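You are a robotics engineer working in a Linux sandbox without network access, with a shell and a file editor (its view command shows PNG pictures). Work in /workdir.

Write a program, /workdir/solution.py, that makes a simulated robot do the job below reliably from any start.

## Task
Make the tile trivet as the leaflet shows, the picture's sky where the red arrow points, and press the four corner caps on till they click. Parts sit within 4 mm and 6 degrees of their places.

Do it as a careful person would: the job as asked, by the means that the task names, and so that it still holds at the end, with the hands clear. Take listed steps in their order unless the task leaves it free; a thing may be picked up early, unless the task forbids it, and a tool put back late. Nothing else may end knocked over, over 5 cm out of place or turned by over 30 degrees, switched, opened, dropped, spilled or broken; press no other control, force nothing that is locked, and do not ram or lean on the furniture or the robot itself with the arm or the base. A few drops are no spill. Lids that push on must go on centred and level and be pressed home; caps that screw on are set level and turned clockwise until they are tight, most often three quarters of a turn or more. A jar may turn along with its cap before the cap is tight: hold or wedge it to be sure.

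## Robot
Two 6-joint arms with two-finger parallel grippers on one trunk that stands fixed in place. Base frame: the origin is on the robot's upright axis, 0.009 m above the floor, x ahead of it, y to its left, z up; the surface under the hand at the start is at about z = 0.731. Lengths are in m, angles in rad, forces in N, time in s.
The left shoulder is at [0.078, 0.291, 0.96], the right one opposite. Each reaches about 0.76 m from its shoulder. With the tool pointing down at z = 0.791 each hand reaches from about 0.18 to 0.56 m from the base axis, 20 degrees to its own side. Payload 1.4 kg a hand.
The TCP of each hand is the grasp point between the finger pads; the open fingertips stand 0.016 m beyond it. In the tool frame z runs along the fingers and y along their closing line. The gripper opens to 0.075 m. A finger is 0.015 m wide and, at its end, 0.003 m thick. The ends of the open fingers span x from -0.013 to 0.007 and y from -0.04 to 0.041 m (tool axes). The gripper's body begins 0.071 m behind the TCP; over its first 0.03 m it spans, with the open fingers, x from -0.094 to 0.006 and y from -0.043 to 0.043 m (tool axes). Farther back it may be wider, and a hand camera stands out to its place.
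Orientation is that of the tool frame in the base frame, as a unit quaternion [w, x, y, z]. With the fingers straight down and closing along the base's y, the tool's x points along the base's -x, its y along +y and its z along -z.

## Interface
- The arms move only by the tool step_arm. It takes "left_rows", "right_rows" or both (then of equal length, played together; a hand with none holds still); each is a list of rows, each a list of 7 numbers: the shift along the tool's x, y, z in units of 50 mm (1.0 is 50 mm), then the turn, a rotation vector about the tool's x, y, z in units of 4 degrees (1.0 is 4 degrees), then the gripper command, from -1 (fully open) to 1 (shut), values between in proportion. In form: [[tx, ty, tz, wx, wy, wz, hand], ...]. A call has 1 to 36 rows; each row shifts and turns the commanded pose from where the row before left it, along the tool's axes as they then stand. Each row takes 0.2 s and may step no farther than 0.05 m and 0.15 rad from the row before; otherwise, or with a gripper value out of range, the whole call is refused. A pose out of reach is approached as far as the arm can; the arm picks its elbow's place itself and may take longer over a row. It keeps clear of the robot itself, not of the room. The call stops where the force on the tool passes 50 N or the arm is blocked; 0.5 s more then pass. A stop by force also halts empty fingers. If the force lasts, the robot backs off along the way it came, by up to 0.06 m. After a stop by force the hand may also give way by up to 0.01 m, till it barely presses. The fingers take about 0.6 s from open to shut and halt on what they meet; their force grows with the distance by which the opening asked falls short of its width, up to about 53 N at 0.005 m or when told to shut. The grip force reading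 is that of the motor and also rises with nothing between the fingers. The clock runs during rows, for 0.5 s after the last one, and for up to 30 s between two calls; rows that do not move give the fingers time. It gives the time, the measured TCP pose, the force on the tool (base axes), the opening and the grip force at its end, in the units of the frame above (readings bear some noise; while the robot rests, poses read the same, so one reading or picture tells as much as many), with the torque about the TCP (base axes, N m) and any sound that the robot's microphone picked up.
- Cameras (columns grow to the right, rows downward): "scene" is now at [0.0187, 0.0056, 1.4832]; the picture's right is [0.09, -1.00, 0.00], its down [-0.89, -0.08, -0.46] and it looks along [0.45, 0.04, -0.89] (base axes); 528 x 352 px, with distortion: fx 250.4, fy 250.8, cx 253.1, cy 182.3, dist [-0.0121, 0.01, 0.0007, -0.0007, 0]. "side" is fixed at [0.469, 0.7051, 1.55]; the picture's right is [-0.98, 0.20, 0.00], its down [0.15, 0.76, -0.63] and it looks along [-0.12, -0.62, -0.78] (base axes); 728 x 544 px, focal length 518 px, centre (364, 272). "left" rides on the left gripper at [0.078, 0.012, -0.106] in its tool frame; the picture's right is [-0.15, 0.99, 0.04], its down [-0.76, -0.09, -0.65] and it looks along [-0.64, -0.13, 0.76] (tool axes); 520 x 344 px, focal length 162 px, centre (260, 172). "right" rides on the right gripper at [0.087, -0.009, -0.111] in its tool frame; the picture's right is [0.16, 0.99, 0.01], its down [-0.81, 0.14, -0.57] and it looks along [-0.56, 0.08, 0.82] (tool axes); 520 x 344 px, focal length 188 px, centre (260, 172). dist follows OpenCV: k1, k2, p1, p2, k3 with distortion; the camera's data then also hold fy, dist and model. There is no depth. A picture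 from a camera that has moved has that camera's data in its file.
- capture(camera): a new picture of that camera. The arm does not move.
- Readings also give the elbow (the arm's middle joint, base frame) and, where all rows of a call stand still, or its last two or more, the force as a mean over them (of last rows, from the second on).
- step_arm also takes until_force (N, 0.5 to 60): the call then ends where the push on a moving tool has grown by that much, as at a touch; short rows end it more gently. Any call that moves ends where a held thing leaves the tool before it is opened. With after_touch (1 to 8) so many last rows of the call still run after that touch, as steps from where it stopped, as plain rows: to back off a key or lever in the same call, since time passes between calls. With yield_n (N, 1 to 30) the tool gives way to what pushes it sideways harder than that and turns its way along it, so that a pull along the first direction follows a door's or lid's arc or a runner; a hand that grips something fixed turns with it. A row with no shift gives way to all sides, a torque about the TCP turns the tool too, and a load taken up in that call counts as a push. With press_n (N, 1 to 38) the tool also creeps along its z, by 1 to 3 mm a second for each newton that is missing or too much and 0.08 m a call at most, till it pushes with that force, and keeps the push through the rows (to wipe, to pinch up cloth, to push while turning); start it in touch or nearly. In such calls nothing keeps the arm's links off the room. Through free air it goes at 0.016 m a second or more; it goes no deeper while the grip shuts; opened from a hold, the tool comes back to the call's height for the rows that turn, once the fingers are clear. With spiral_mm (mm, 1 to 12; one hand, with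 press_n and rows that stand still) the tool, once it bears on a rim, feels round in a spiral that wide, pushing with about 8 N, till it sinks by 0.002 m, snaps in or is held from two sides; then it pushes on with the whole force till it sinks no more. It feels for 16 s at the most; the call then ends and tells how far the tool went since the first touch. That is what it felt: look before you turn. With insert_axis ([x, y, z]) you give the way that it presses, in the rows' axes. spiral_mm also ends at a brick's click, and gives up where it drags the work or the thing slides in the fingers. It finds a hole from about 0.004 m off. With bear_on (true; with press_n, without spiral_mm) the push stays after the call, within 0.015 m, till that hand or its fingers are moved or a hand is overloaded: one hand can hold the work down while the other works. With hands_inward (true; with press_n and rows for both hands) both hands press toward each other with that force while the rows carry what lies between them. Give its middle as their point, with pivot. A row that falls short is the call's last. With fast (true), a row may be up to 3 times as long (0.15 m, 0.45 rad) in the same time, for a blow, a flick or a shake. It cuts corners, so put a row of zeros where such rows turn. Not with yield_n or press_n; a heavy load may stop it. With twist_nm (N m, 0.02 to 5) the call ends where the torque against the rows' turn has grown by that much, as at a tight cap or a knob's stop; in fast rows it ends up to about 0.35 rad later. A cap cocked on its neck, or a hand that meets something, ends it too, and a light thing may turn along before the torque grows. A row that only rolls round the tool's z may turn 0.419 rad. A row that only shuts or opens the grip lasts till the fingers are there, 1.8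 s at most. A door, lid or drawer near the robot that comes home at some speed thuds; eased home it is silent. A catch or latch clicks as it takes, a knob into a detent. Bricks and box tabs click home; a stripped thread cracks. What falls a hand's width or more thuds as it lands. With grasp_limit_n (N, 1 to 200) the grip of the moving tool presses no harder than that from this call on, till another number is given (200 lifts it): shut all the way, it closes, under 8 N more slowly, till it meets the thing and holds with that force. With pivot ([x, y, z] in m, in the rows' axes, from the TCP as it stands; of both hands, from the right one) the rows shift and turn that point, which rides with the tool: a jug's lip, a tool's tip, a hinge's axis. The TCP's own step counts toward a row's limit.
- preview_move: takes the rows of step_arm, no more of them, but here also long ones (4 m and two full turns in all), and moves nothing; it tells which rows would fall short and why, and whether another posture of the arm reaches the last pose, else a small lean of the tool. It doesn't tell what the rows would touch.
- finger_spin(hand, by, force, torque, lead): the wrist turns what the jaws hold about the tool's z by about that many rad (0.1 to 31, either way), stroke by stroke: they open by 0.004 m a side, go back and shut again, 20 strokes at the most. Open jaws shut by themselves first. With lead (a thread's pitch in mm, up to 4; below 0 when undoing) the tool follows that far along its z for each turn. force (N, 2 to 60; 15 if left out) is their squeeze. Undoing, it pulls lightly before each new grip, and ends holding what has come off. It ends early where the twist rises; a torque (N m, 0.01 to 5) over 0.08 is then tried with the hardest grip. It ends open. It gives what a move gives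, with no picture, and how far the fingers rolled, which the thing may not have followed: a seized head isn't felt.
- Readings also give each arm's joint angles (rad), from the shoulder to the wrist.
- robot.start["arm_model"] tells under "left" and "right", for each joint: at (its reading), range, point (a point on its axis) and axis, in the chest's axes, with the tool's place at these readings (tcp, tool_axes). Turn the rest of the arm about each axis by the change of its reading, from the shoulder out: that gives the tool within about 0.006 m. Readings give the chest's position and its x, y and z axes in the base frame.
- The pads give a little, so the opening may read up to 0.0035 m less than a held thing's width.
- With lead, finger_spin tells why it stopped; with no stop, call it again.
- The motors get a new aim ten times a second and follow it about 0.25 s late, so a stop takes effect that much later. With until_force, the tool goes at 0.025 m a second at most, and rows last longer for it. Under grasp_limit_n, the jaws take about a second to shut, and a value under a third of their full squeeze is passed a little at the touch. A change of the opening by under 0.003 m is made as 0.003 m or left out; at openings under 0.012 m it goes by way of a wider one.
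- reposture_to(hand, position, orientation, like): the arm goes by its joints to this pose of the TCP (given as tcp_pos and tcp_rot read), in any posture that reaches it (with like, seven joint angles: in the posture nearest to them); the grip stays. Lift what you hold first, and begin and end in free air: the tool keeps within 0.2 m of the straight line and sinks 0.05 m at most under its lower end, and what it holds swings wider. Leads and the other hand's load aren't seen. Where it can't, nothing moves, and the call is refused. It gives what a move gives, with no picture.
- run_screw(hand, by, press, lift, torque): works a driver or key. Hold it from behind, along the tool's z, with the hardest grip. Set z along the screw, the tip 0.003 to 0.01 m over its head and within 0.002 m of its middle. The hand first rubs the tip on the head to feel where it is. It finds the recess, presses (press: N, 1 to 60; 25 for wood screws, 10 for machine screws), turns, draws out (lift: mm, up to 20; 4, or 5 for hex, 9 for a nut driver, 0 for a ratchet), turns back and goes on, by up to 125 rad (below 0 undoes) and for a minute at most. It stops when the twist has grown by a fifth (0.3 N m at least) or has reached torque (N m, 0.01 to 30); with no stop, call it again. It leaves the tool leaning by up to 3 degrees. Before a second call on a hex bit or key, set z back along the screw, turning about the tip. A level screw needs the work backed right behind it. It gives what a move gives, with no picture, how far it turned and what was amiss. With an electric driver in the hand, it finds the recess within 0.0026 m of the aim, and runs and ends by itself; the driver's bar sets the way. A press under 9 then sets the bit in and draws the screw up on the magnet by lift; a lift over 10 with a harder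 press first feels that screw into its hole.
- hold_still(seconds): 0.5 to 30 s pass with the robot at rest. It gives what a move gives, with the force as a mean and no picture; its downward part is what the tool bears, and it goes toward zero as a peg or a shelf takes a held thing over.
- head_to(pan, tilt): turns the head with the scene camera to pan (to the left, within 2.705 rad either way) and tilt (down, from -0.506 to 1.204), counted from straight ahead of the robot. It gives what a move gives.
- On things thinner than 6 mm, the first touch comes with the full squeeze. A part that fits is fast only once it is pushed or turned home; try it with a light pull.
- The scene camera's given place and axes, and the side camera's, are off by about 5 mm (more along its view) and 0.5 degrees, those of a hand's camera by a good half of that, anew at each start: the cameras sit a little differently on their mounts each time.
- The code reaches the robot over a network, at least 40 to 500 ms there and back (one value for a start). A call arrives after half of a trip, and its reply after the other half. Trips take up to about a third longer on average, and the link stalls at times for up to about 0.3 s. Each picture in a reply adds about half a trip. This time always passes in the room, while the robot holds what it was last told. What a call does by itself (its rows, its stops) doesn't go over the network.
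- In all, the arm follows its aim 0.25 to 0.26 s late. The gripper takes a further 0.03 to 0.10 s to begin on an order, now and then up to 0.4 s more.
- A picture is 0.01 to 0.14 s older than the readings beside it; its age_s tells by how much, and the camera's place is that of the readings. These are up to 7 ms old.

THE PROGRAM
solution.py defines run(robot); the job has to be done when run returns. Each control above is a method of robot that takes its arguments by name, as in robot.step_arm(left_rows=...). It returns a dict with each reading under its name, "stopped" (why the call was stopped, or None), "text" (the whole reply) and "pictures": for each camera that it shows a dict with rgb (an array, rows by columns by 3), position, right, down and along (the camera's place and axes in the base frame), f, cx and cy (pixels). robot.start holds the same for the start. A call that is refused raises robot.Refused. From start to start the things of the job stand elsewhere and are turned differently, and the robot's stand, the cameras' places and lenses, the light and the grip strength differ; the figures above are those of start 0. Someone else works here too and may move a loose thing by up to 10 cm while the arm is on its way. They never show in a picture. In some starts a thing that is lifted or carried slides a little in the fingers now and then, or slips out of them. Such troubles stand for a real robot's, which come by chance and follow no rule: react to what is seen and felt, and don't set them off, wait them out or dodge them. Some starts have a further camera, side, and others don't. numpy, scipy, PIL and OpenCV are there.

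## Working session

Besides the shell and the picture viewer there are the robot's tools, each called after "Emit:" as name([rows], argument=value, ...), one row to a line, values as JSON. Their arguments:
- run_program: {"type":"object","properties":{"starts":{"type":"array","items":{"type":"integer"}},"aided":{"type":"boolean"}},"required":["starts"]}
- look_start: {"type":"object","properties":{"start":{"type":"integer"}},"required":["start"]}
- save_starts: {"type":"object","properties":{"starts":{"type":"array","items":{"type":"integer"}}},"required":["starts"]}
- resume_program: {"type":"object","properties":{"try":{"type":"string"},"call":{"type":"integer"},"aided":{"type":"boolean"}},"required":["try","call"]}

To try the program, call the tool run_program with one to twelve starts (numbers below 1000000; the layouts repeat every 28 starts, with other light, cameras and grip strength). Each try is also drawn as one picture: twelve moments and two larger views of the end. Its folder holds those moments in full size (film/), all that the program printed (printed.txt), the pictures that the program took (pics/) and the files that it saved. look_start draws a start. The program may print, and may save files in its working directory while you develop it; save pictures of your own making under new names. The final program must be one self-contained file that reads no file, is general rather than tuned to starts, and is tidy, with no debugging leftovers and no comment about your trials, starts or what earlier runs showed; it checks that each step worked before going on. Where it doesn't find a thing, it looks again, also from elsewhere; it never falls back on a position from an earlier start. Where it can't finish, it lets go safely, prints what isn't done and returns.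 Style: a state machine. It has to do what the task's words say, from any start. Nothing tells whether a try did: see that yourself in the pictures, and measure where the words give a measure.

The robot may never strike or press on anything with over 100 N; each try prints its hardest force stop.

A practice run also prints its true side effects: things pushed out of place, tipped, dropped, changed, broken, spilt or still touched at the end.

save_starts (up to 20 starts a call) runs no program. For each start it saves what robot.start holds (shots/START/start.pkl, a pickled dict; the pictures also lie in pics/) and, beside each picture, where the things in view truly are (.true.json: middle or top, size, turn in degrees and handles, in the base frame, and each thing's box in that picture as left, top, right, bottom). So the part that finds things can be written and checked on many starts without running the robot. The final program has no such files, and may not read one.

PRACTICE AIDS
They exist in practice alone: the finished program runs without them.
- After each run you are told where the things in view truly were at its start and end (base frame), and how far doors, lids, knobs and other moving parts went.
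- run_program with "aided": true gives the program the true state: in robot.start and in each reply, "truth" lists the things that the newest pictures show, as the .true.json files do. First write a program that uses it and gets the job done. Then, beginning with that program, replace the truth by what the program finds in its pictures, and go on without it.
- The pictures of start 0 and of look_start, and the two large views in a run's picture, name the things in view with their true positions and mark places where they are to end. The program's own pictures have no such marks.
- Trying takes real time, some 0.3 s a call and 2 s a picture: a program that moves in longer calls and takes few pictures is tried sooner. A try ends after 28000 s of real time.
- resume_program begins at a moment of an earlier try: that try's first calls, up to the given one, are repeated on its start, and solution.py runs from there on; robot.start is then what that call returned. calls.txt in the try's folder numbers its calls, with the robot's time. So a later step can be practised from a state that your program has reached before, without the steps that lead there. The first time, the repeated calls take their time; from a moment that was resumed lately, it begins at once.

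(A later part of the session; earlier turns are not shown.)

```bash
cd /workdir && cat src/00*.py src/10*.py src/20*.py src/22*.py
```

```text
"""Builds the tile trivet with a two-armed robot.

The scene camera finds the parts; the hand cameras measure them closely and, by looking at
the board, also tell how far the arms truly are from their readings. A state machine
(class Job) works through the leaflet's steps and checks each one before the next.

Poses are 4x4 matrices in the base frame; most helpers take whole stacks of them.
"""
import collections
import copy

import cv2
import numpy as np
from scipy import ndimage
from scipy.optimize import least_squares
from scipy.spatial.transform import Rotation

MM = 0.001
DEG = np.pi / 180
X, Y, Z = 0, 1, 2
UP = np.array([0.0, 0.0, 1.0])


class Setback(Exception):
    """A step did not work out; the job lets go, looks again and retries."""
# ---------------------------------------------------------------- geometry

def shift(x=0.0, y=0.0, z=0.0):
    place = np.stack(np.broadcast_arrays(x, y, z), -1)
    pose = np.tile(np.eye(4), place.shape[:-1] + (1, 1))
    pose[..., :3, 3] = place
    return pose


def spin(axis, angle):
    pose = np.tile(np.eye(4), np.shape(angle) + (1, 1))
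    i, j = (axis + 1) % 3, (axis + 2) % 3
    pose[..., i, i] = pose[..., j, j] = np.cos(angle)
    pose[..., j, i] = np.sin(angle)
    pose[..., i, j] = -np.sin(angle)
    return pose


def level(x, y, z, yaw):
    return shift(x, y, z) @ spin(Z, yaw)


def raised(pose, height):
    return shift(z=height) @ pose


def inverse(pose):
    return np.linalg.inv(pose)


def origin(pose):
    return pose[..., :3, 3]


def heading(pose):
    return np.arctan2(pose[..., 1, 0], pose[..., 0, 0])


def wrapped(angle):
    return (angle + np.pi) % (2 * np.pi) - np.pi


def length(vector):
    return np.linalg.norm(vector, axis=-1)


def carried(pose, points):
    """Points (n x 3) given in the pose's frame, in the frame that the pose is given in."""
    return points @ np.swapaxes(pose[..., :3, :3], -1, -2) + pose[..., None, :3, 3]


def from_twist(twist):
    """The pose for a shift and a rotation vector."""
    pose = shift(*twist[:3])
    pose[:3, :3] = Rotation.from_rotvec(twist[3:]).as_matrix()
    return pose


def between(start, end):
    """The shift and rotation vector that lead from start to end, in the axes of start."""
    step = inverse(start) @ end
    return np.concatenate([origin(step), Rotation.from_matrix(step[..., :3, :3]).as_rotvec()], -1)


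def straight(start, end):
    """Poses along the straight line from start to end."""
    whole = between(start, end)
    return np.array([start @ from_twist(share * whole) for share in np.linspace(0.1, 1, 10)])


def combinations(*choices):
    """One flat array for each list of choices; together they run through all combinations."""
    return [grid.ravel() for grid in np.meshgrid(*choices, indexing="ij")]


# ---------------------------------------------------------------- kinematics

SHOULDERS = {"left": np.array([0.06, 0.3, 0.96]), "right": np.array([0.06, -0.3, 0.96])}
CRANK, UPPER_ARM, FOREARM, WRIST_LINK, ELBOW_BEND = 0.02, 0.264, 0.2522, 0.074, 0.2402
WRIST = shift(-0.044, 0, -0.1663)
DOWN = spin(Y, np.pi)
JOINTS_LOW = np.array([-2.5, -1.5, 0.42, -1.5, -1.5, -2.02])
JOINTS_HIGH = np.array([2.5, 2.0, 3.0, 1.5, 1.5, 2.02])
BACKLASH = 0.12 * DEG
# Likely size of an arm's errors: joint offsets, sag, the camera's mount and the arm's own mount.
OFFSETS, SAG, CAMERA_MOUNT, ARM_MOUNT = slice(0, 6), slice(6, 10), slice(10, 16), slice(16, 22)
ERROR_SPREAD = np.repeat([0.02, 0.05, 0.03, 0.003, 0.005, 0.005, 0.02, 0.001],
                         [4, 2, 4, 3, 3, 3, 2, 1])


def forward(side, joints):
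    """The tool's pose at these joint angles."""
    q = np.moveaxis(joints, -1, 0)
    return (shift(*SHOULDERS[side]) @ spin(Z, q[0]) @ shift(CRANK)
            @ spin(Y, q[1]) @ shift(z=UPPER_ARM)
            @ spin(Y, q[2] - ELBOW_BEND) @ shift(z=FOREARM)
            @ spin(Y, q[3] + ELBOW_BEND) @ shift(z=WRIST_LINK)
            @ DOWN @ spin(X, q[4]) @ spin(Z, q[5]) @ DOWN @ inverse(WRIST))


def backward(side, pose, straightest=ELBOW_BEND):
    """The joint angles for a tool pose; out of reach, the tool falls short at the same height."""
    x, y, z = np.moveaxis(origin(pose @ WRIST) - SHOULDERS[side], -1, 0)
    swing = np.arctan2(y, x)
    hand = spin(Z, -swing) @ pose @ DOWN
    pitch = np.arctan2(hand[..., 0, 2], hand[..., 2, 2])
    out = np.hypot(x, y) - CRANK + WRIST_LINK * np.sin(pitch)
    up = z + WRIST_LINK * np.cos(pitch)
    cosine = (out ** 2 + up ** 2 - UPPER_ARM ** 2 - FOREARM ** 2) / (2 * UPPER_ARM * FOREARM)
    excess = np.maximum(cosine - np.cos(straightest - ELBOW_BEND), 0)
    out = np.sqrt(np.maximum(out ** 2 - 2 * UPPER_ARM * FOREARM * excess, 0))
    elbow = np.arccos(np.clip(cosine - excess, -1, 1))
    lift = np.arctan2(out, up) - np.arctan2(FOREARM * np.sin(elbow),
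                                            UPPER_ARM + FOREARM * np.cos(elbow))
    return np.stack([swing, lift, elbow + ELBOW_BEND, pitch + np.pi - lift - elbow - ELBOW_BEND,
                     -np.arcsin(hand[..., 1, 2]),
                     np.arctan2(hand[..., 1, 0], hand[..., 1, 1])], -1)


def joint_errors(joints, errors):
    """True minus read joint angles: a fixed offset each, and sag under the arm's weight."""
    q = np.moveaxis(joints, -1, 0)
    wrist = 0.12 * np.sin(q[1] + q[2] + q[3]) * np.cos(q[4])
    elbow = wrist + 0.5 * np.sin(q[1] + q[2] - ELBOW_BEND)
    shoulder = elbow + 0.9 * np.sin(q[1])
    sag = np.zeros_like(joints)
    sag[..., 1:5] = np.stack([shoulder, elbow, wrist, 0.12 * np.sin(q[4])], -1) * errors[SAG]
    return errors[OFFSETS] + sag


def arm_mount(side, errors):
    return shift(*SHOULDERS[side]) @ from_twist(errors[ARM_MOUNT]) @ shift(*-SHOULDERS[side])


def true_pose(side, joints, errors):
    return arm_mount(side, errors) @ forward(side, joints + joint_errors(joints, errors))
# ---------------------------------------------------------------- the kit

# The trivet's picture, sky up: 4 x 3 tiles of 16 x 16 letters.
PICTURE = """
---y--y--y------------------------------------------------------
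---y-yyyy-----------------------rRryM--------------------:------
y--yYYYYY--yy-----------------RPrRRPrR=----------------:WWW.----
-yyYYYYYYYy:--------==------MRrWRRRrWrRM--------------:.WWWW.:--
--yYYYYYYYy-----------------RRWWRRRRWWRR-------------:WWWWWWW.::
yyYYYYYYYYPyyy::::--::-----RRrWWRRRRWWrRR-------::-:-:WWWWWWWW::
--YYYYYYYYy::::::::::::::::RRWWPRRRRWWrRR-------:::::::......:::
--yYYYYYYYy--:::::::::::::yRRWWPRRRRPWPRR-------::::::::::::::::
-yyYYYYYYPyy::::::::::::::rRRWWPRRRRPWPRR---::::::::::::::::::::
y--yYYYYP:::y:::WW.:::::::rRRWWPRRRRPWPRR--:::::::::::::::::::::
:--y--y:yy:::::WWWWW:::::::RRWWPRRRRWWrRR::::::::::-:--:::::::::
:-yy--y::y:::.WWWWWWW.:::::rRrWWRRRRWWRRr:::::::::::-:::::::::::
::y:::y::::::WWWWWWWW.::::::RRWWRRRrWPRR::::::::::::::::::::::::
::::::y::::::.WWWWWWW.::::::rRPWRRRrWrRy:::::::::::::::::----:::
:::::::::::::::..........:::.RrWRRRrWRR:::::::::::::::::::::.:::
::::::::::::::::.............rRWrRRPPR::::::::::................
...............................RPRRWRr::::::::::................
........WW.....................rWRRPR:::::::::::................
.......WWWW....................:.rrry::::::::::.................
......WWWWWW.......................::::................RR.......
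......M.W.MM:......................:...........:......RRRR......
....-MMM:MMMM:.......:M:........BBBg..........:G.....RRRRRR.....
...:MMMMMMMMMM:.....:MMM:.......BBBg..........gF...rRRRRRRRRr...
..:MMMMMMMMMMMM:...-MMMMM:......BBBg..........GF..rRRRRRRRRRRr..
.:MMMMMMMMMMMMMM:.MMMMMMMM:...................GF.ygWWWWWWWWWWggg
:MMMMMMMMMMMMMMMMMMMMMMMMMMM................ygFFgggW..WWWW..Wggg
MMMMMMMMMMMMMMMMMMMMMMMMMMMMM............ygggGFFgggW==WPPW~=Wggg
MMMMMMMMMMMMMMMMMMMMMMMMMMMMMM.........ygggGgGFFGggW::WBBW::Wggg
MMMMMMMMMMMMMMMMMMMMMMMMMMMMMMM.....yggggggFggGFgggWWWWBBWWWWggg
MMMMMMMMMMMMMMMMMMMMMMMM:MMMMMMM..ygggggggGFGGGggggWWWWBBWWWWgGG
MMMMMMMMMMMMMMMMMMMMMMMM.MMMMMMMMggGGGGGGGFFFGGGGGGggggPPggggGGG
=======================M..=====MGGGGGGGGGGFFFGGGGGGGGGyPPGGGGGGG
=================----=PgWW.----=GGGGGGGGGGFFFFGGGGGGGgyygGGGGGGG
=====================yYgWWW-=====GGGGGGGGGFFFGGGGGGGGgPygGggGGGG
=====================YYgWWWW=======~GGGGGGFFFGGGGGGGGyPyGgPPgGGG
====================yYYgWWWW:========~GGGFFFFFGGGGGGgPPyGgPPgGGG
=~===~~=~~==~~=~====YYYgWWWWW-========GGGFFFFFGGGGGGyPPgGGggGGGG
~B~~~~~~~~~~~~~~===PYYYgWWWWW.========~GGFFFFFFGGGGgyPPgGGGGGGGG
~B~F~~~~~~~~:RM~==yYYYYgWWWWWW-=======~GGGFFFFGGGGGyPPyGGGGGGGGG
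~BFB~~~~~~~~.M~~==PYYYYgWWWWWW.=~=====~GGFFFFFGGGGyPPPgGGGgPgGGG
~~~BBF~~~~~~.-~~==MMMMM~========~~~~~~~GFFFFFFFGGyPPPyGGGGgYPGGG
~~~~BF~~-:.:.-~~=RRRRRRRRRRRRRM=~~~~~~~~FFFFFFFFyPPPygGGGGgggGGG
~~~~~~~.WWWWW.~~=MRRRRRRRRRRRR==~~~~~~~GGGGBGGGgPPPPgGGGGGGGGGGG
~~~~~~~.WWWWWW~~~~RRRRRRRRRRR~==~~~~~~GGGGGBGGgPPPPyGGgBBGGGGgGG
~~~~~~~~-...:~~~~~~MMMMMMMMMM~~~~~~~~GGGGGGFGgPPPPygGGBRBgGGBBBg
~~~~~~~~~~~~~~~~~~~~~~~~~~~~~~~~~~~GGGGGGGGGgPPPPPgGGGgBgGGGBRBg
~~~~~~~~~~~~~~~~~~~~~~~~~~~~~~~~~~GGGGGGGGGgPPPPPyGGGGGGGGGGgBgG
~~~~~~~~~~~~~~~~~~~~~~~~~~~~~~~~~GGGGGGGGGgPPPPPygGGGGGGGGGGGGGg
"""
PALETTE = {".": (165, 196, 208), ":": (118, 168, 198), "-": (82, 146, 186), "=": (50, 108, 148),
           "~": (40, 80, 116), "W": (232, 230, 216), "Y": (222, 172, 25), "y": (160, 168, 115),
           "R": (196, 48, 40), "M": (92, 85, 124), "G": (70, 128, 46), "g": (100, 156, 63),
           "F": (38, 74, 40), "P": (208, 178, 112), "B": (92, 55, 35), "r": (212, 135, 118)}
TABLE, WHITE, BEIGE, RED = (125, 130, 122), (235, 232, 222), (224, 208, 178), (195, 55, 45)
WOOD, BRASS = (125, 78, 52), (165, 125, 55)
ARROW = np.array([[0, 54.8], [-31.3, 7.25], [-11.8, 7.25], [-11.8, -50.5],
                  [11.8, -50.5], [11.8, 7.25], [31.3, 7.25]])
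CORNERS = np.array([[-1, 1], [1, 1], [1, -1], [-1, -1]])
PEGS = CORNERS * [107.0, 83.0]
FIELD, GRID, TILE_WIDTH = np.array([96.8, 72.8]), 48.4, 47.7
BOARD_HEIGHT, PEG_HEIGHT, RAIL_HEIGHT, TILE_HEIGHT = 14, 22, 14, 10
CAP_PROFILE = [(8, 0), (8, 8.5), (5.2, 11.5)]


def box(half_x, half_y, bottom, top, x=0, y=0):
    return [[x - half_x, y - half_y, bottom], [x + half_x, y + half_y, top]]


def grown(boxes, margin):
    return boxes + np.array([[-margin], [margin]])


def stroke(start, end, z=0, drawn=False):
    """Edge samples along a line: point, direction, and whether it is a thin drawn line."""
    run = np.subtract(end, start)
    span = length(run)
    return [[*(start + run * at / span), z, *run / span, 0, drawn]
            for at in np.linspace(2, span - 2, int(span / 3) + 1)]


def outline(corners, z=0):
    return sum((stroke(a, b, z) for a, b in zip(corners, np.roll(corners, 1, 0))), [])


def circle(radius, z, x=0, count=24):
    return [[x + radius * np.cos(a), radius * np.sin(a), z, -np.sin(a), np.cos(a), 0, False]
            for a in np.arange(count) * 2 * np.pi / count]


def clear_of(edges, boxes):
    """The edge samples that do not lie against the side of one of the boxes."""
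    near, points = boxes + MM * np.array([[-1.3, -1.3, 0.5], [1.3, 1.3, 0.5]]), edges[:, None, :3]
    return edges[~((points > near[:, 0]) & (points < near[:, 1])).all(2).any(1)]


class Shape:
    """A kind of part: its bulk as boxes, its edges, and its look from above.

    It is described in nominal millimetres and kept in metres, at the kit's scale.
    """

    def __init__(self, kind, scale, boxes, edges, face, rim=6):
        self.kind, self.unit = kind, scale * MM
        self.boxes = np.array(boxes) * self.unit
        self.edges = np.array(edges) * np.repeat([self.unit, 1], [3, 4])
        self.face = face * self.unit
        self.size = self.boxes[:, 1].max(0)
        self.underside = np.c_[tuple(combinations(np.linspace(-1, 1, 13), [-1, 0, 1], 0))] * self.size
        columns, rows = 2 * np.int32(np.round(self.size[:2] / self.unit) + rim)
        self.look = np.full((rows, columns, 3), TABLE, np.float32)
        self.middle = np.array([columns - 1, rows - 1]) / 2
        self.radius = length(self.middle) * self.unit

    def paint(self, corners, colour):
        inside = corners - 0.5 * np.sign(corners) + self.middle
        cv2.fillPoly(self.look, [np.int32(np.round(inside))], colour)

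    def pattern(self, turn, cell, half):
        """The look, turned and resampled, as zero-mean tones, and the weight of each cell."""
        warp = cv2.getRotationMatrix2D(self.middle, -turn / DEG, self.unit / cell)
        warp[:, 2] += half - self.middle
        size = (2 * half + 1,) * 2
        soft = cv2.GaussianBlur(self.look, (0, 0), 0.75 * cell / self.unit)
        pattern = tones(cv2.warpAffine(soft, warp, size, borderMode=cv2.BORDER_REPLICATE))
        pattern[..., 1:] = cv2.GaussianBlur(pattern, (0, 0), 0.9)[..., 1:]  # cameras smear colour
        weight = cv2.warpAffine(np.ones(soft.shape[:2], np.float32), warp, size)
        return pattern - np.tensordot(weight, pattern) / weight.sum(), weight

    def joined(self, other, slot):
        """This shape with another one built in, square to its axes; a seam is no edge."""
        whole, edges = copy.copy(self), other.edges
        if other.kind == "cap":
            slot, edges = shift(*origin(slot)), edges[:0]
        boxes = np.sort(carried(slot, other.boxes), 1)
        edges = np.c_[carried(slot, edges[:, :3]), edges[:, 3:6] @ slot[:3, :3].T, edges[:, 6:]]
        whole.boxes = np.r_[self.boxes, boxes]
        whole.edges = np.r_[clear_of(self.edges, boxes), clear_of(edges, self.boxes)]
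        whole.face += 0.2 * (other.face - whole.face)
        warp = cv2.getRotationMatrix2D(other.middle, -heading(slot) / DEG, 1)
        warp[:, 2] += self.middle - other.middle + origin(slot)[:2] / self.unit
        look = cv2.warpAffine(other.look, warp, self.look.shape[1::-1], flags=cv2.INTER_NEAREST,
                              borderValue=TABLE)
        whole.look = np.where((look == TABLE).all(2, keepdims=True), self.look, look)
        return whole

    def excerpt(self, other, slot):
        """The other shape as it looks in its slot in this one, with its surroundings."""
        piece = copy.copy(other)
        piece.look = cv2.getRectSubPix(self.look, other.look.shape[1::-1],
                                       self.middle + origin(slot)[:2] / self.unit)
        return piece

    def edges_from(self, eye):
        """The edge samples that an eye at this point of the shape's frame sees."""
        points = self.edges[:, :3]
        if self.kind == "cap":
            shadow = (points - eye)[:, :2] / (eye - points)[:, 2:]
            return self.edges[cv2.convexHull(shadow.astype(np.float32), returnPoints=False)[:, 0]]
        return self.edges[~shaded(eye, points, grown(self.boxes, -0.2 * MM))]


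def board_shape(scale):
    rim, field = CORNERS * [121, 97], CORNERS * [96.5, 72.4]
    lines = sum([stroke((x, -72), (x, 72), drawn=True) for x in (-GRID, 0, GRID)]
                + [stroke((-96, y), (96, y), drawn=True) for y in (-GRID / 2, GRID / 2)], [])
    lines = [s for s in lines if cv2.pointPolygonTest(np.float32(ARROW), s[:2], True) < -4]
    boxes = [box(121, 97, -BOARD_HEIGHT, 0)] + [box(3, 3, 0, PEG_HEIGHT, *peg) for peg in PEGS]
    edges = outline(rim) + outline(rim, -BOARD_HEIGHT) + outline(field) + outline(ARROW) + lines
    shape = Shape("board", scale, boxes, edges, 0, rim=12)
    for corners, colour in (rim, WHITE), (field, BEIGE), (ARROW, RED):
        shape.paint(corners, colour)
    return shape


def rail_shape(scale, long):
    """A long rail has its half laps on top, a short one below."""
    hole, lap = (PEGS[1, 0], RAIL_HEIGHT) if long else (PEGS[1, 1], RAIL_HEIGHT / 2)
    whole, middle = CORNERS * [hole + 10, 9.8], CORNERS * [hole - 10.3, 9.8]
    edges = outline(whole if long else middle, RAIL_HEIGHT)
    for end in -1, 1:
        edges += circle(3.4, lap, end * hole) + stroke(*middle[:2] * end)
        if not long:
            corners = CORNERS * [10, 9.8] * end + [end * hole, 0]
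            edges += sum((stroke(a, b, lap) for a, b in zip(corners, corners[1:])), [])
    boxes = [box(*middle[1], 0, RAIL_HEIGHT), box(*whole[1], lap - RAIL_HEIGHT / 2, lap)]
    shape = Shape("rail", scale, boxes, edges, RAIL_HEIGHT, rim=10)
    shape.paint(whole, WOOD)
    return shape


def tile_shape(scale, row, column):
    shape = Shape("tile", scale, [box(23.9, 23.9, 0, TILE_HEIGHT)],
                  outline(CORNERS * 23.45, TILE_HEIGHT), TILE_HEIGHT)
    lines = PICTURE.split()[16 * row:16 * row + 16]
    face = [[PALETTE[letter] for letter in line[16 * column:16 * column + 16]] for line in lines]
    shape.look[6:-6, 6:-6] = np.kron(face[::-1], np.ones((3, 3, 1)))
    return shape


def cap_shape(scale):
    radius, height = np.max(CAP_PROFILE, 0)
    edges = sum((circle(*ring, count=48) for ring in CAP_PROFILE), [])
    shape = Shape("cap", scale, [box(radius, radius, 0, height)], edges, height / 2, rim=8)
    shape.paint(np.array(circle(radius + 0.5, 0))[:, :2], BRASS)
    return shape
```

```bash
cd /workdir && cat src/30*.py src/40*.py
```

```text
# ---------------------------------------------------------------- vision

PLATFORM = MM * np.array(box(174, 455, 775, 855))  # the robot's own, which overhangs the table
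# How far a pose may lie from its guess (x, y, z, roll, pitch, yaw).
ON_TABLE = np.array([5 * MM, 5 * MM, 1 * MM, 0.2 * DEG, 0.2 * DEG, 4 * DEG])
IN_HAND = np.array([3 * MM, 1 * MM, 0.7 * MM, 0.2 * DEG, 1 * DEG, 0.5 * DEG])
OUTLINE_ONLY = np.array([1, 1, 0.06, 0.5, 0.1, 0.02])  # a cap's outline tells little but x and y


def tones(rgb):
    """Brightness and two colour contrasts, in which exposure and colour cast are offsets."""
    mix = np.array([[0.2, 1.0, 0.5], [0.2, -1.0, 0.5], [0.2, 0.0, -1.0]], np.float32)
    return np.log(np.asarray(rgb, np.float32) + 25) @ mix


def shaded(eye, points, boxes):
    """Which points have one of the boxes between them and the eye."""
    steps = (boxes - points[:, None, None]) / (eye - points + 1e-12)[:, None, None]
    enter, leave = steps.min(2).max(-1), steps.max(2).min(-1)
    return ((enter < leave) & (leave > 0) & (enter < 1)).any(1)


class View:
    """A picture without lens distortion, and the pose of its camera."""

    def __init__(self, picture, pose):
        self.pose = pose
        self.focal = picture["f"]
        self.centre = np.array([picture["cx"], picture["cy"]]) - 0.5
        self.rgb = np.asarray(picture["rgb"], np.float32)
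        if picture.get("dist") is not None:
            plain = np.array([[self.focal, 0, self.centre[0]], [0, self.focal, self.centre[1]],
                              [0, 0, 1]])
            lens = plain.copy()
            lens[1, 1] = picture["fy"]
            maps = cv2.initUndistortRectifyMap(lens, np.asarray(picture["dist"]), None, plain,
                                               self.rgb.shape[1::-1], cv2.CV_32FC1)
            self.rgb = cv2.remap(self.rgb, *maps, cv2.INTER_CUBIC).clip(0, 255)
        self.clear = np.pad(np.ones(np.subtract(self.rgb.shape[:2], 6), np.uint8), 3)
        self.blank(np.c_[tuple(combinations(*np.linspace(*PLATFORM, 25).T))])

    def pixels(self, points):
        local = carried(inverse(self.pose), points)
        return local[..., :2] / np.maximum(local[..., 2:], 1e-3) * self.focal + self.centre

    def blank(self, points):
        """Leaves out what lies behind the hull of these points."""
        ahead = points[carried(inverse(self.pose), points)[:, 2] > 0.01]
        if len(ahead):
            cv2.fillConvexPoly(self.clear, cv2.convexHull(np.int32(self.pixels(ahead).round())), 0)

    def shows(self, points):
        spots = self.pixels(points).astype(np.float32)
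        seen = cv2.remap(self.clear, spots.reshape(-1, spots.shape[-2], 2), None, cv2.INTER_NEAREST)
        return seen.reshape(spots.shape[:-1]) > 0

    def colours(self, spots):
        return cv2.remap(self.rgb, spots.astype(np.float32), None, cv2.INTER_LINEAR,
                         borderMode=cv2.BORDER_REPLICATE)

    def from_above(self, plane, xs, ys):
        """The picture laid onto a plane (columns along its x), and which cells it covers."""
        points = carried(plane, np.dstack(np.meshgrid(xs, ys, 0.0)))
        return self.colours(self.pixels(points)), self.shows(points)

    def likeness(self, shape, pose, reach, turns, cell):
        """How well the shape's top matches on a grid of places round a pose, at its best turn.

        Returns the places, their scores (1 is perfect) and their turns, in the pose's frame.
        """
        half = int(shape.radius / cell) + 1
        xs, ys = (cell * np.arange(-n, n + 1) for n in half + np.int32(np.ones(2) * reach / cell))
        rgb, seen = self.from_above(pose @ shift(z=shape.face), xs, ys)
        picture = tones(cv2.GaussianBlur(rgb, (0, 0), 0.6))
        seen = np.float32(seen)[..., None]
        picture *= seen

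        def total(layers, kernel):
            return cv2.filter2D(layers, -1, kernel)[half:-half, half:-half]

        scores = []
        for turn in turns:
            pattern, weight = shape.pattern(turn, cell, half)
            weighted = pattern * weight[..., None]
            power = (weighted * pattern).sum(2)
            sums = total(np.dstack([picture, (picture ** 2).sum(2), seen]), weight)
            mine, area = sums[..., :3], sums[..., 4] + 1e-3
            its = np.dstack([total(seen, layer) for layer in cv2.split(weighted)])
            common = cv2.matchTemplate(picture, weighted, cv2.TM_CCORR) - (mine * its).sum(2) / area
            my_energy = sums[..., 3] - (mine ** 2).sum(2) / area
            its_energy = total(seen, power) - (its ** 2).sum(2) / area
            scores.append(2 * common / (my_energy + 0.7 * its_energy + 0.3 * power.sum()))
        places = np.dstack(np.meshgrid(xs[half:-half], ys[half:-half], 0.0))
        return (places.reshape(-1, 3), np.max(scores, 0).ravel(),
                np.asarray(turns)[np.argmax(scores, 0)].ravel())

    def search(self, shape, pose, reach, turns, cell):
        """The best match near a pose, and its score."""
        places, scores, turns = self.likeness(shape, pose, reach, turns, cell)
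        best = scores.argmax()
        return pose @ level(*places[best], turns[best]), scores[best]

    def visible_edges(self, shape, pose, others=()):
        """The edge samples in sight; others are (shape, pose) pairs that may hide some."""
        edges = shape.edges_from(origin(inverse(pose) @ self.pose))
        points = carried(pose, edges[:, :3])
        visible = self.shows(points)
        for other, place in others:
            visible &= ~shaded(origin(inverse(place) @ self.pose),
                               carried(inverse(place), points), grown(other.boxes, 1.5 * MM))
        return edges[visible]

    def project(self, pose, edges):
        """The pixel of each edge sample and the direction across the edge there."""
        spots = self.pixels(carried(pose, edges[:, :3]))
        along = self.pixels(carried(pose, edges[:, :3] + 1e-4 * edges[:, 3:6])) - spots
        return spots, along[..., ::-1] * [1, -1] / length(along)[..., None]

    def choose(self, shape, poses):
        """Of poses close together, the one whose edges lie on the strongest contrasts."""
        edges = self.visible_edges(shape, poses[len(poses) // 2])
        if not len(edges):
            return poses[len(poses) // 2]
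        spots, normals = self.project(poses, edges)
        one, other = (np.sqrt(self.colours(spots + side * normals) + 25) for side in (-1, 1))
        return poses[np.tanh(length(one - other) / 2).sum(1).argmax()]

    def trace(self, pose, edges, radius):
        """Looks across each edge sample for the edge; gives pixels, normals and what was found."""
        spots, normals = self.project(pose, edges)
        offsets = np.arange(-radius - 3, radius + 3.1, 0.5)
        profile = np.sqrt(self.colours(spots[:, None] + offsets[:, None] * normals[:, None]) + 25)
        step = length(ndimage.gaussian_filter1d(profile, 1.4, 1, order=1))
        line = 3 * ndimage.gaussian_filter1d(profile.mean(2), 1.4, 1, order=2, truncate=6)
        strength, offsets = np.where(edges[:, 6:] > 0, line, step)[:, 5:-5], offsets[6:-6]
        before, here, after = strength[:, :-2], strength[:, 1:-1], strength[:, 2:]
        peaks = (here > before) & (here >= after) & (here > 0.08)
        merit = peaks * np.sqrt(np.abs(here)) * np.exp(-(offsets / radius) ** 2)
        pick = np.arange(len(edges)), merit.argmax(1)
        bend = np.minimum(before - 2 * here + after, -1e-9)
        found = offsets[pick[1]] + (0.25 * (before - after) / bend)[pick].clip(-0.25, 0.25)
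        return spots + found[:, None] * normals, normals, peaks[pick]

    def fit(self, shape, guess, spread, others=(), radii=(2, 1.5)):
        """Moves the shape's edges onto the picture's, keeping near the guess by its spread.

        Returns the pose and the share of the visible edges that agree with it.
        """
        pose, stiffness = guess, np.asarray(spread) ** -2.0
        for radius in radii:
            edges = self.visible_edges(shape, pose, others)
            if len(edges) < 6:
                return guess, 0.0
            spots, normals, found = self.trace(pose, edges, radius)
            for _ in range(5):
                relative = inverse(self.pose) @ pose
                local = carried(relative, edges[:, :3])
                miss = ((spots - self.pixels(carried(pose, edges[:, :3]))) * normals).sum(1)
                slope = np.c_[normals, -(normals * local[:, :2]).sum(1) / local[:, 2]]
                slope = self.focal / local[:, 2:] * slope @ relative[:3, :3]
                slope = np.c_[slope, np.cross(edges[:, :3], slope)]
                weighted = slope.T * found / (1 + (4 * miss / radius) ** 2) / 0.5
                pose = pose @ from_twist(np.linalg.solve(
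                    weighted @ slope + np.diag(stiffness),
                    weighted @ miss - stiffness * between(guess, pose)))
        return pose, np.sum(found & (np.abs(miss) < 0.7)) / max(len(edges), 0.12 * len(shape.edges))

    def measure(self, shape, guess, others=(), spread=ON_TABLE):
        """The pose of a thing that lies within some millimetres of the guess, and how well it fits."""
        fine, wide = np.arange(-3, 4) * MM, np.arange(-9, 10, 1.5) * MM
        x, y, turn = combinations(*{"board": (wide, wide), "rail": (wide, fine)}.get(shape.kind, (fine, fine)),
                                  np.arange(-2, 3) * 1.2 * MM / max(shape.size[0], 0.05))
        return self.fit(shape, self.choose(shape, guess @ level(x, y, 0, turn)),
                        spread * (OUTLINE_ONLY if shape.kind == "cap" else 1), others,
                        (3, 2, 2) if shape.kind == "board" else (2, 1.5))


def camera_pose(picture):
    pose = shift(*picture["position"])
    axes = np.column_stack([picture["right"], picture["down"], picture["along"]])
    pose[:3, :3] = Rotation.from_matrix(axes).as_matrix()
    return pose
# ---------------------------------------------------------------- the arms

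TIP = shift(z=0.016)
WIDEST = 0.075
ROW_UNITS = np.repeat([0.05, 4 * DEG], 3)
LOST_MOTION = np.array([0.0052, 0.0055, 0.001, 0.001, 0.0033, 0.002])  # to friction and play
FINGER = MM * np.array([[9, -1.5, 17], [-9, -1.5, 17], [9, 5, 17], [9, 14, -15], [9, 34, -52],
                        [9, 34, -72], [-90, -1.5, -72]])
PALM = MM * np.array([[8, 70, -58], [8, -70, -58], [0, 60, -160], [0, -60, -160]])


def hand_at(spot, tilt=0.0, roll=0.0):
    """The tool pose with the fingertips at a spot, closing along its y, leaning along its x."""
    return spot @ spin(X, roll) @ spin(Y, -np.asarray(tilt)) @ DOWN @ inverse(TIP)


class Arm:
    """One arm with its gripper and camera. Its poses are true ones, not readings."""

    def __init__(self, robot, side):
        self.robot, self.side = robot, side
        self.errors = np.zeros(len(ERROR_SPREAD))
        self.swing, self.lead = 0.0, np.zeros(6)
        self.note(robot.start)
        self.opening, self.clicked = self.width, False
        self.load = self.hold = None  # the part in the fingers, and its pose in the tool's frame

    def note(self, reply):
        w, x, y, z = reply[self.side + "_tcp_rot"]
        self.reading = shift(*reply[self.side + "_tcp_pos"])
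        self.reading[:3, :3] = Rotation.from_quat([x, y, z, w]).as_matrix()
        self.joints = backward(self.side, self.reading)
        # The first joint's link trails its motor by the play in the gear.
        self.swing = np.clip(self.swing, self.joints[0] - BACKLASH, self.joints[0] + BACKLASH)
        self.joints[0] = self.swing
        self.width = reply[self.side + "_width"]

    @property
    def pose(self):
        return true_pose(self.side, self.joints, self.errors)

    def joints_for(self, pose):
        straightest = JOINTS_LOW[2] + max(self.errors[2], 0)
        joints = backward(self.side, inverse(arm_mount(self.side, self.errors)) @ pose, straightest)
        return joints - joint_errors(joints - joint_errors(joints, self.errors), self.errors)

    def reaches(self, pose, margin=0.06):
        joints, margin = self.joints_for(pose), margin * np.array([1, 1, 3, 1, 1, 1])
        return ((joints > JOINTS_LOW + margin) & (joints < JOINTS_HIGH - margin)).all(-1)

    def play(self, steps, **options):
        """Sends steps (shift and turn in the tool's axes) as rows; returns the last reply."""
        rows = [[*(step / ROW_UNITS).tolist(), float(1 - 2 * min(self.opening / WIDEST, 1))]
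                for step in steps]
        for first in range(0, len(rows), 36):
            reply = self.robot.step_arm(**{self.side + "_rows": rows[first:first + 36]}, **options)
            self.note(reply)
            self.clicked |= any(sound in str(reply.get("heard")) for sound in ("snap", "click"))
            if reply["stopped"] and not options:
                self.lead = np.zeros(6)
                raise Setback(reply["stopped"])
        return reply

    def drive(self, joints):
        """Sends a row for each set of joint angles, aiming ahead by the motion that gets lost."""
        aims = [self.joints + self.lead]
        for before, after in zip([self.joints, *joints], joints):
            self.lead = np.clip(self.lead + 1.5 * (after - before), -LOST_MOTION, LOST_MOTION)
            aims.append(after + self.lead)
        aims = forward(self.side, np.array(aims))
        return self.play(between(aims[:-1], aims[1:]))

    def follow(self, path, stride):
        """Moves through closely spaced poses, slowing down toward the last."""
        joints = np.r_[[self.joints], self.joints_for(path).clip(JOINTS_LOW, JOINTS_HIGH)]
        poses = forward(self.side, joints)
        steps = between(poses[:-1], poses[1:])
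        rows = np.r_[0, np.cumsum(np.maximum(length(steps[:, :3]) / stride, length(steps[:, 3:]) / 0.11))]
        left = np.r_[np.arange(int(rows[-1]), 0, -1), 0.3, 0]
        marks = rows[-1] - left[left <= rows[-1]]
        return self.drive(np.column_stack([np.interp(marks, rows, joint) for joint in joints.T]))

    def go(self, goal, stride=0.012):
        """Moves along a straight line."""
        self.follow(straight(self.pose, goal), stride)

    def route(self, goal):
        """Poses on a direct way to the goal that keeps off the arm's own column."""
        shoulder = SHOULDERS[self.side]
        poses = true_pose(self.side, np.linspace(self.joints, self.joints_for(goal), 60), self.errors)
        swung = origin(poses) - shoulder
        x, y, z = np.linspace(swung[0], swung[-1], len(poses)).T
        radius = np.maximum(np.hypot(x, y), np.minimum(length(swung[:, :2]), 0.3))
        bearing = np.arctan2(y, x)
        poses = spin(Z, bearing - np.arctan2(swung[:, 1], swung[:, 0])) @ poses
        poses[:, :3, 3] = shoulder + np.c_[radius * np.cos(bearing), radius * np.sin(bearing), z]
        return poses

    def settle(self, goal, tolerance, most_strain=0.025):
        """Goes to the goal and takes up what the soft joints leave over.

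        Returns the strain: how far beyond the goal that has put the aim.
        """
        strain = np.zeros(3)
        self.go(goal)
        for attempt in range(6):
            miss = origin(goal) - origin(self.pose)
            if length(miss) < tolerance * (1 + 0.15 * attempt):
                break
            strain += miss
            if length(strain) > most_strain:
                raise Setback("something is in the hand's way")
            self.go(goal)
        return strain

    def nudge(self, vector, stride=0.005):
        """Shifts the aim by a vector; against something, that makes a light push."""
        return self.follow(straight(self.pose, shift(*vector) @ self.pose), stride)

    def stir(self, radius):
        """Leads the aim round a level spiral, out and back in."""
        angle = np.linspace(0, 4 * np.pi, 60)
        out = radius * np.sin(angle / 4)
        self.follow(shift(out * np.cos(angle), out * np.sin(angle)) @ self.pose, 0.005)

    def press(self, force):
        """Bears straight down with this force; a small one eases an earlier push."""
        self.play(np.zeros((10, 6)), press_n=force, insert_axis=(-UP @ self.pose[:3, :3]).tolist())

    def press_home(self):
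        """Bears down harder and harder until there is a click, and tells whether there was."""
        for force in 12, 22, 30, 38, 38:
            if not self.clicked:
                self.press(force)
        self.press(1)
        return self.clicked

    def grip(self, opening):
        self.opening = opening
        self.play(np.zeros((2, 6)))

    def holds(self):
        return self.load is not None and self.width > 2 * self.load.shape.size[1] - 4 * MM

    def look(self):
        picture = self.robot.capture(camera=self.side)["pictures"][self.side]
        self.mount = inverse(self.reading) @ camera_pose(picture)
        pose = self.pose
        view = View(picture, pose @ self.mount @ from_twist(self.errors[CAMERA_MOUNT]))
        for hand in 1, -1:
            view.blank(carried(pose, (FINGER + [0, self.width / 2, 0]) * [1, hand, 1]))
        view.blank(carried(pose, PALM))
        return view


def calibrate(sightings, board):
    """Finds the arms' errors from their views of the resting board.

    A sighting holds an arm's joints, its camera mount and the board's pose in that camera.
    Returns the board's true pose and the factor by which the kit is larger than assumed.
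    """
    arms = list(sightings)
    spread = np.r_[0.012, 0.012, 0.02, 0.008, 0.03, np.tile(ERROR_SPREAD, len(arms))]
    noise = np.repeat([0.35 * MM, 0.09 * DEG], 3)

    def unpack(values):
        values = values * spread
        return board @ level(*values[:4]), 1 + values[4], values[5:].reshape(len(arms), -1)

    def misfit(values):
        place, factor, all_errors = unpack(values)
        misses = [values]
        for arm, errors in zip(arms, all_errors):
            joints, mounts, seen = (np.array(column) for column in zip(*sightings[arm]))
            seen[:, :3, 3] *= factor
            camera = true_pose(arm.side, joints, errors) @ mounts @ from_twist(errors[CAMERA_MOUNT])
            misses += list(between(place, camera @ seen) / noise)
        return np.concatenate(misses)

    place, factor, all_errors = unpack(least_squares(misfit, 0 * spread, loss="soft_l1", f_scale=2,
                                                     ftol=1e-5).x)
    for arm, errors in zip(arms, all_errors):
        arm.errors = errors
    return place, factor
```

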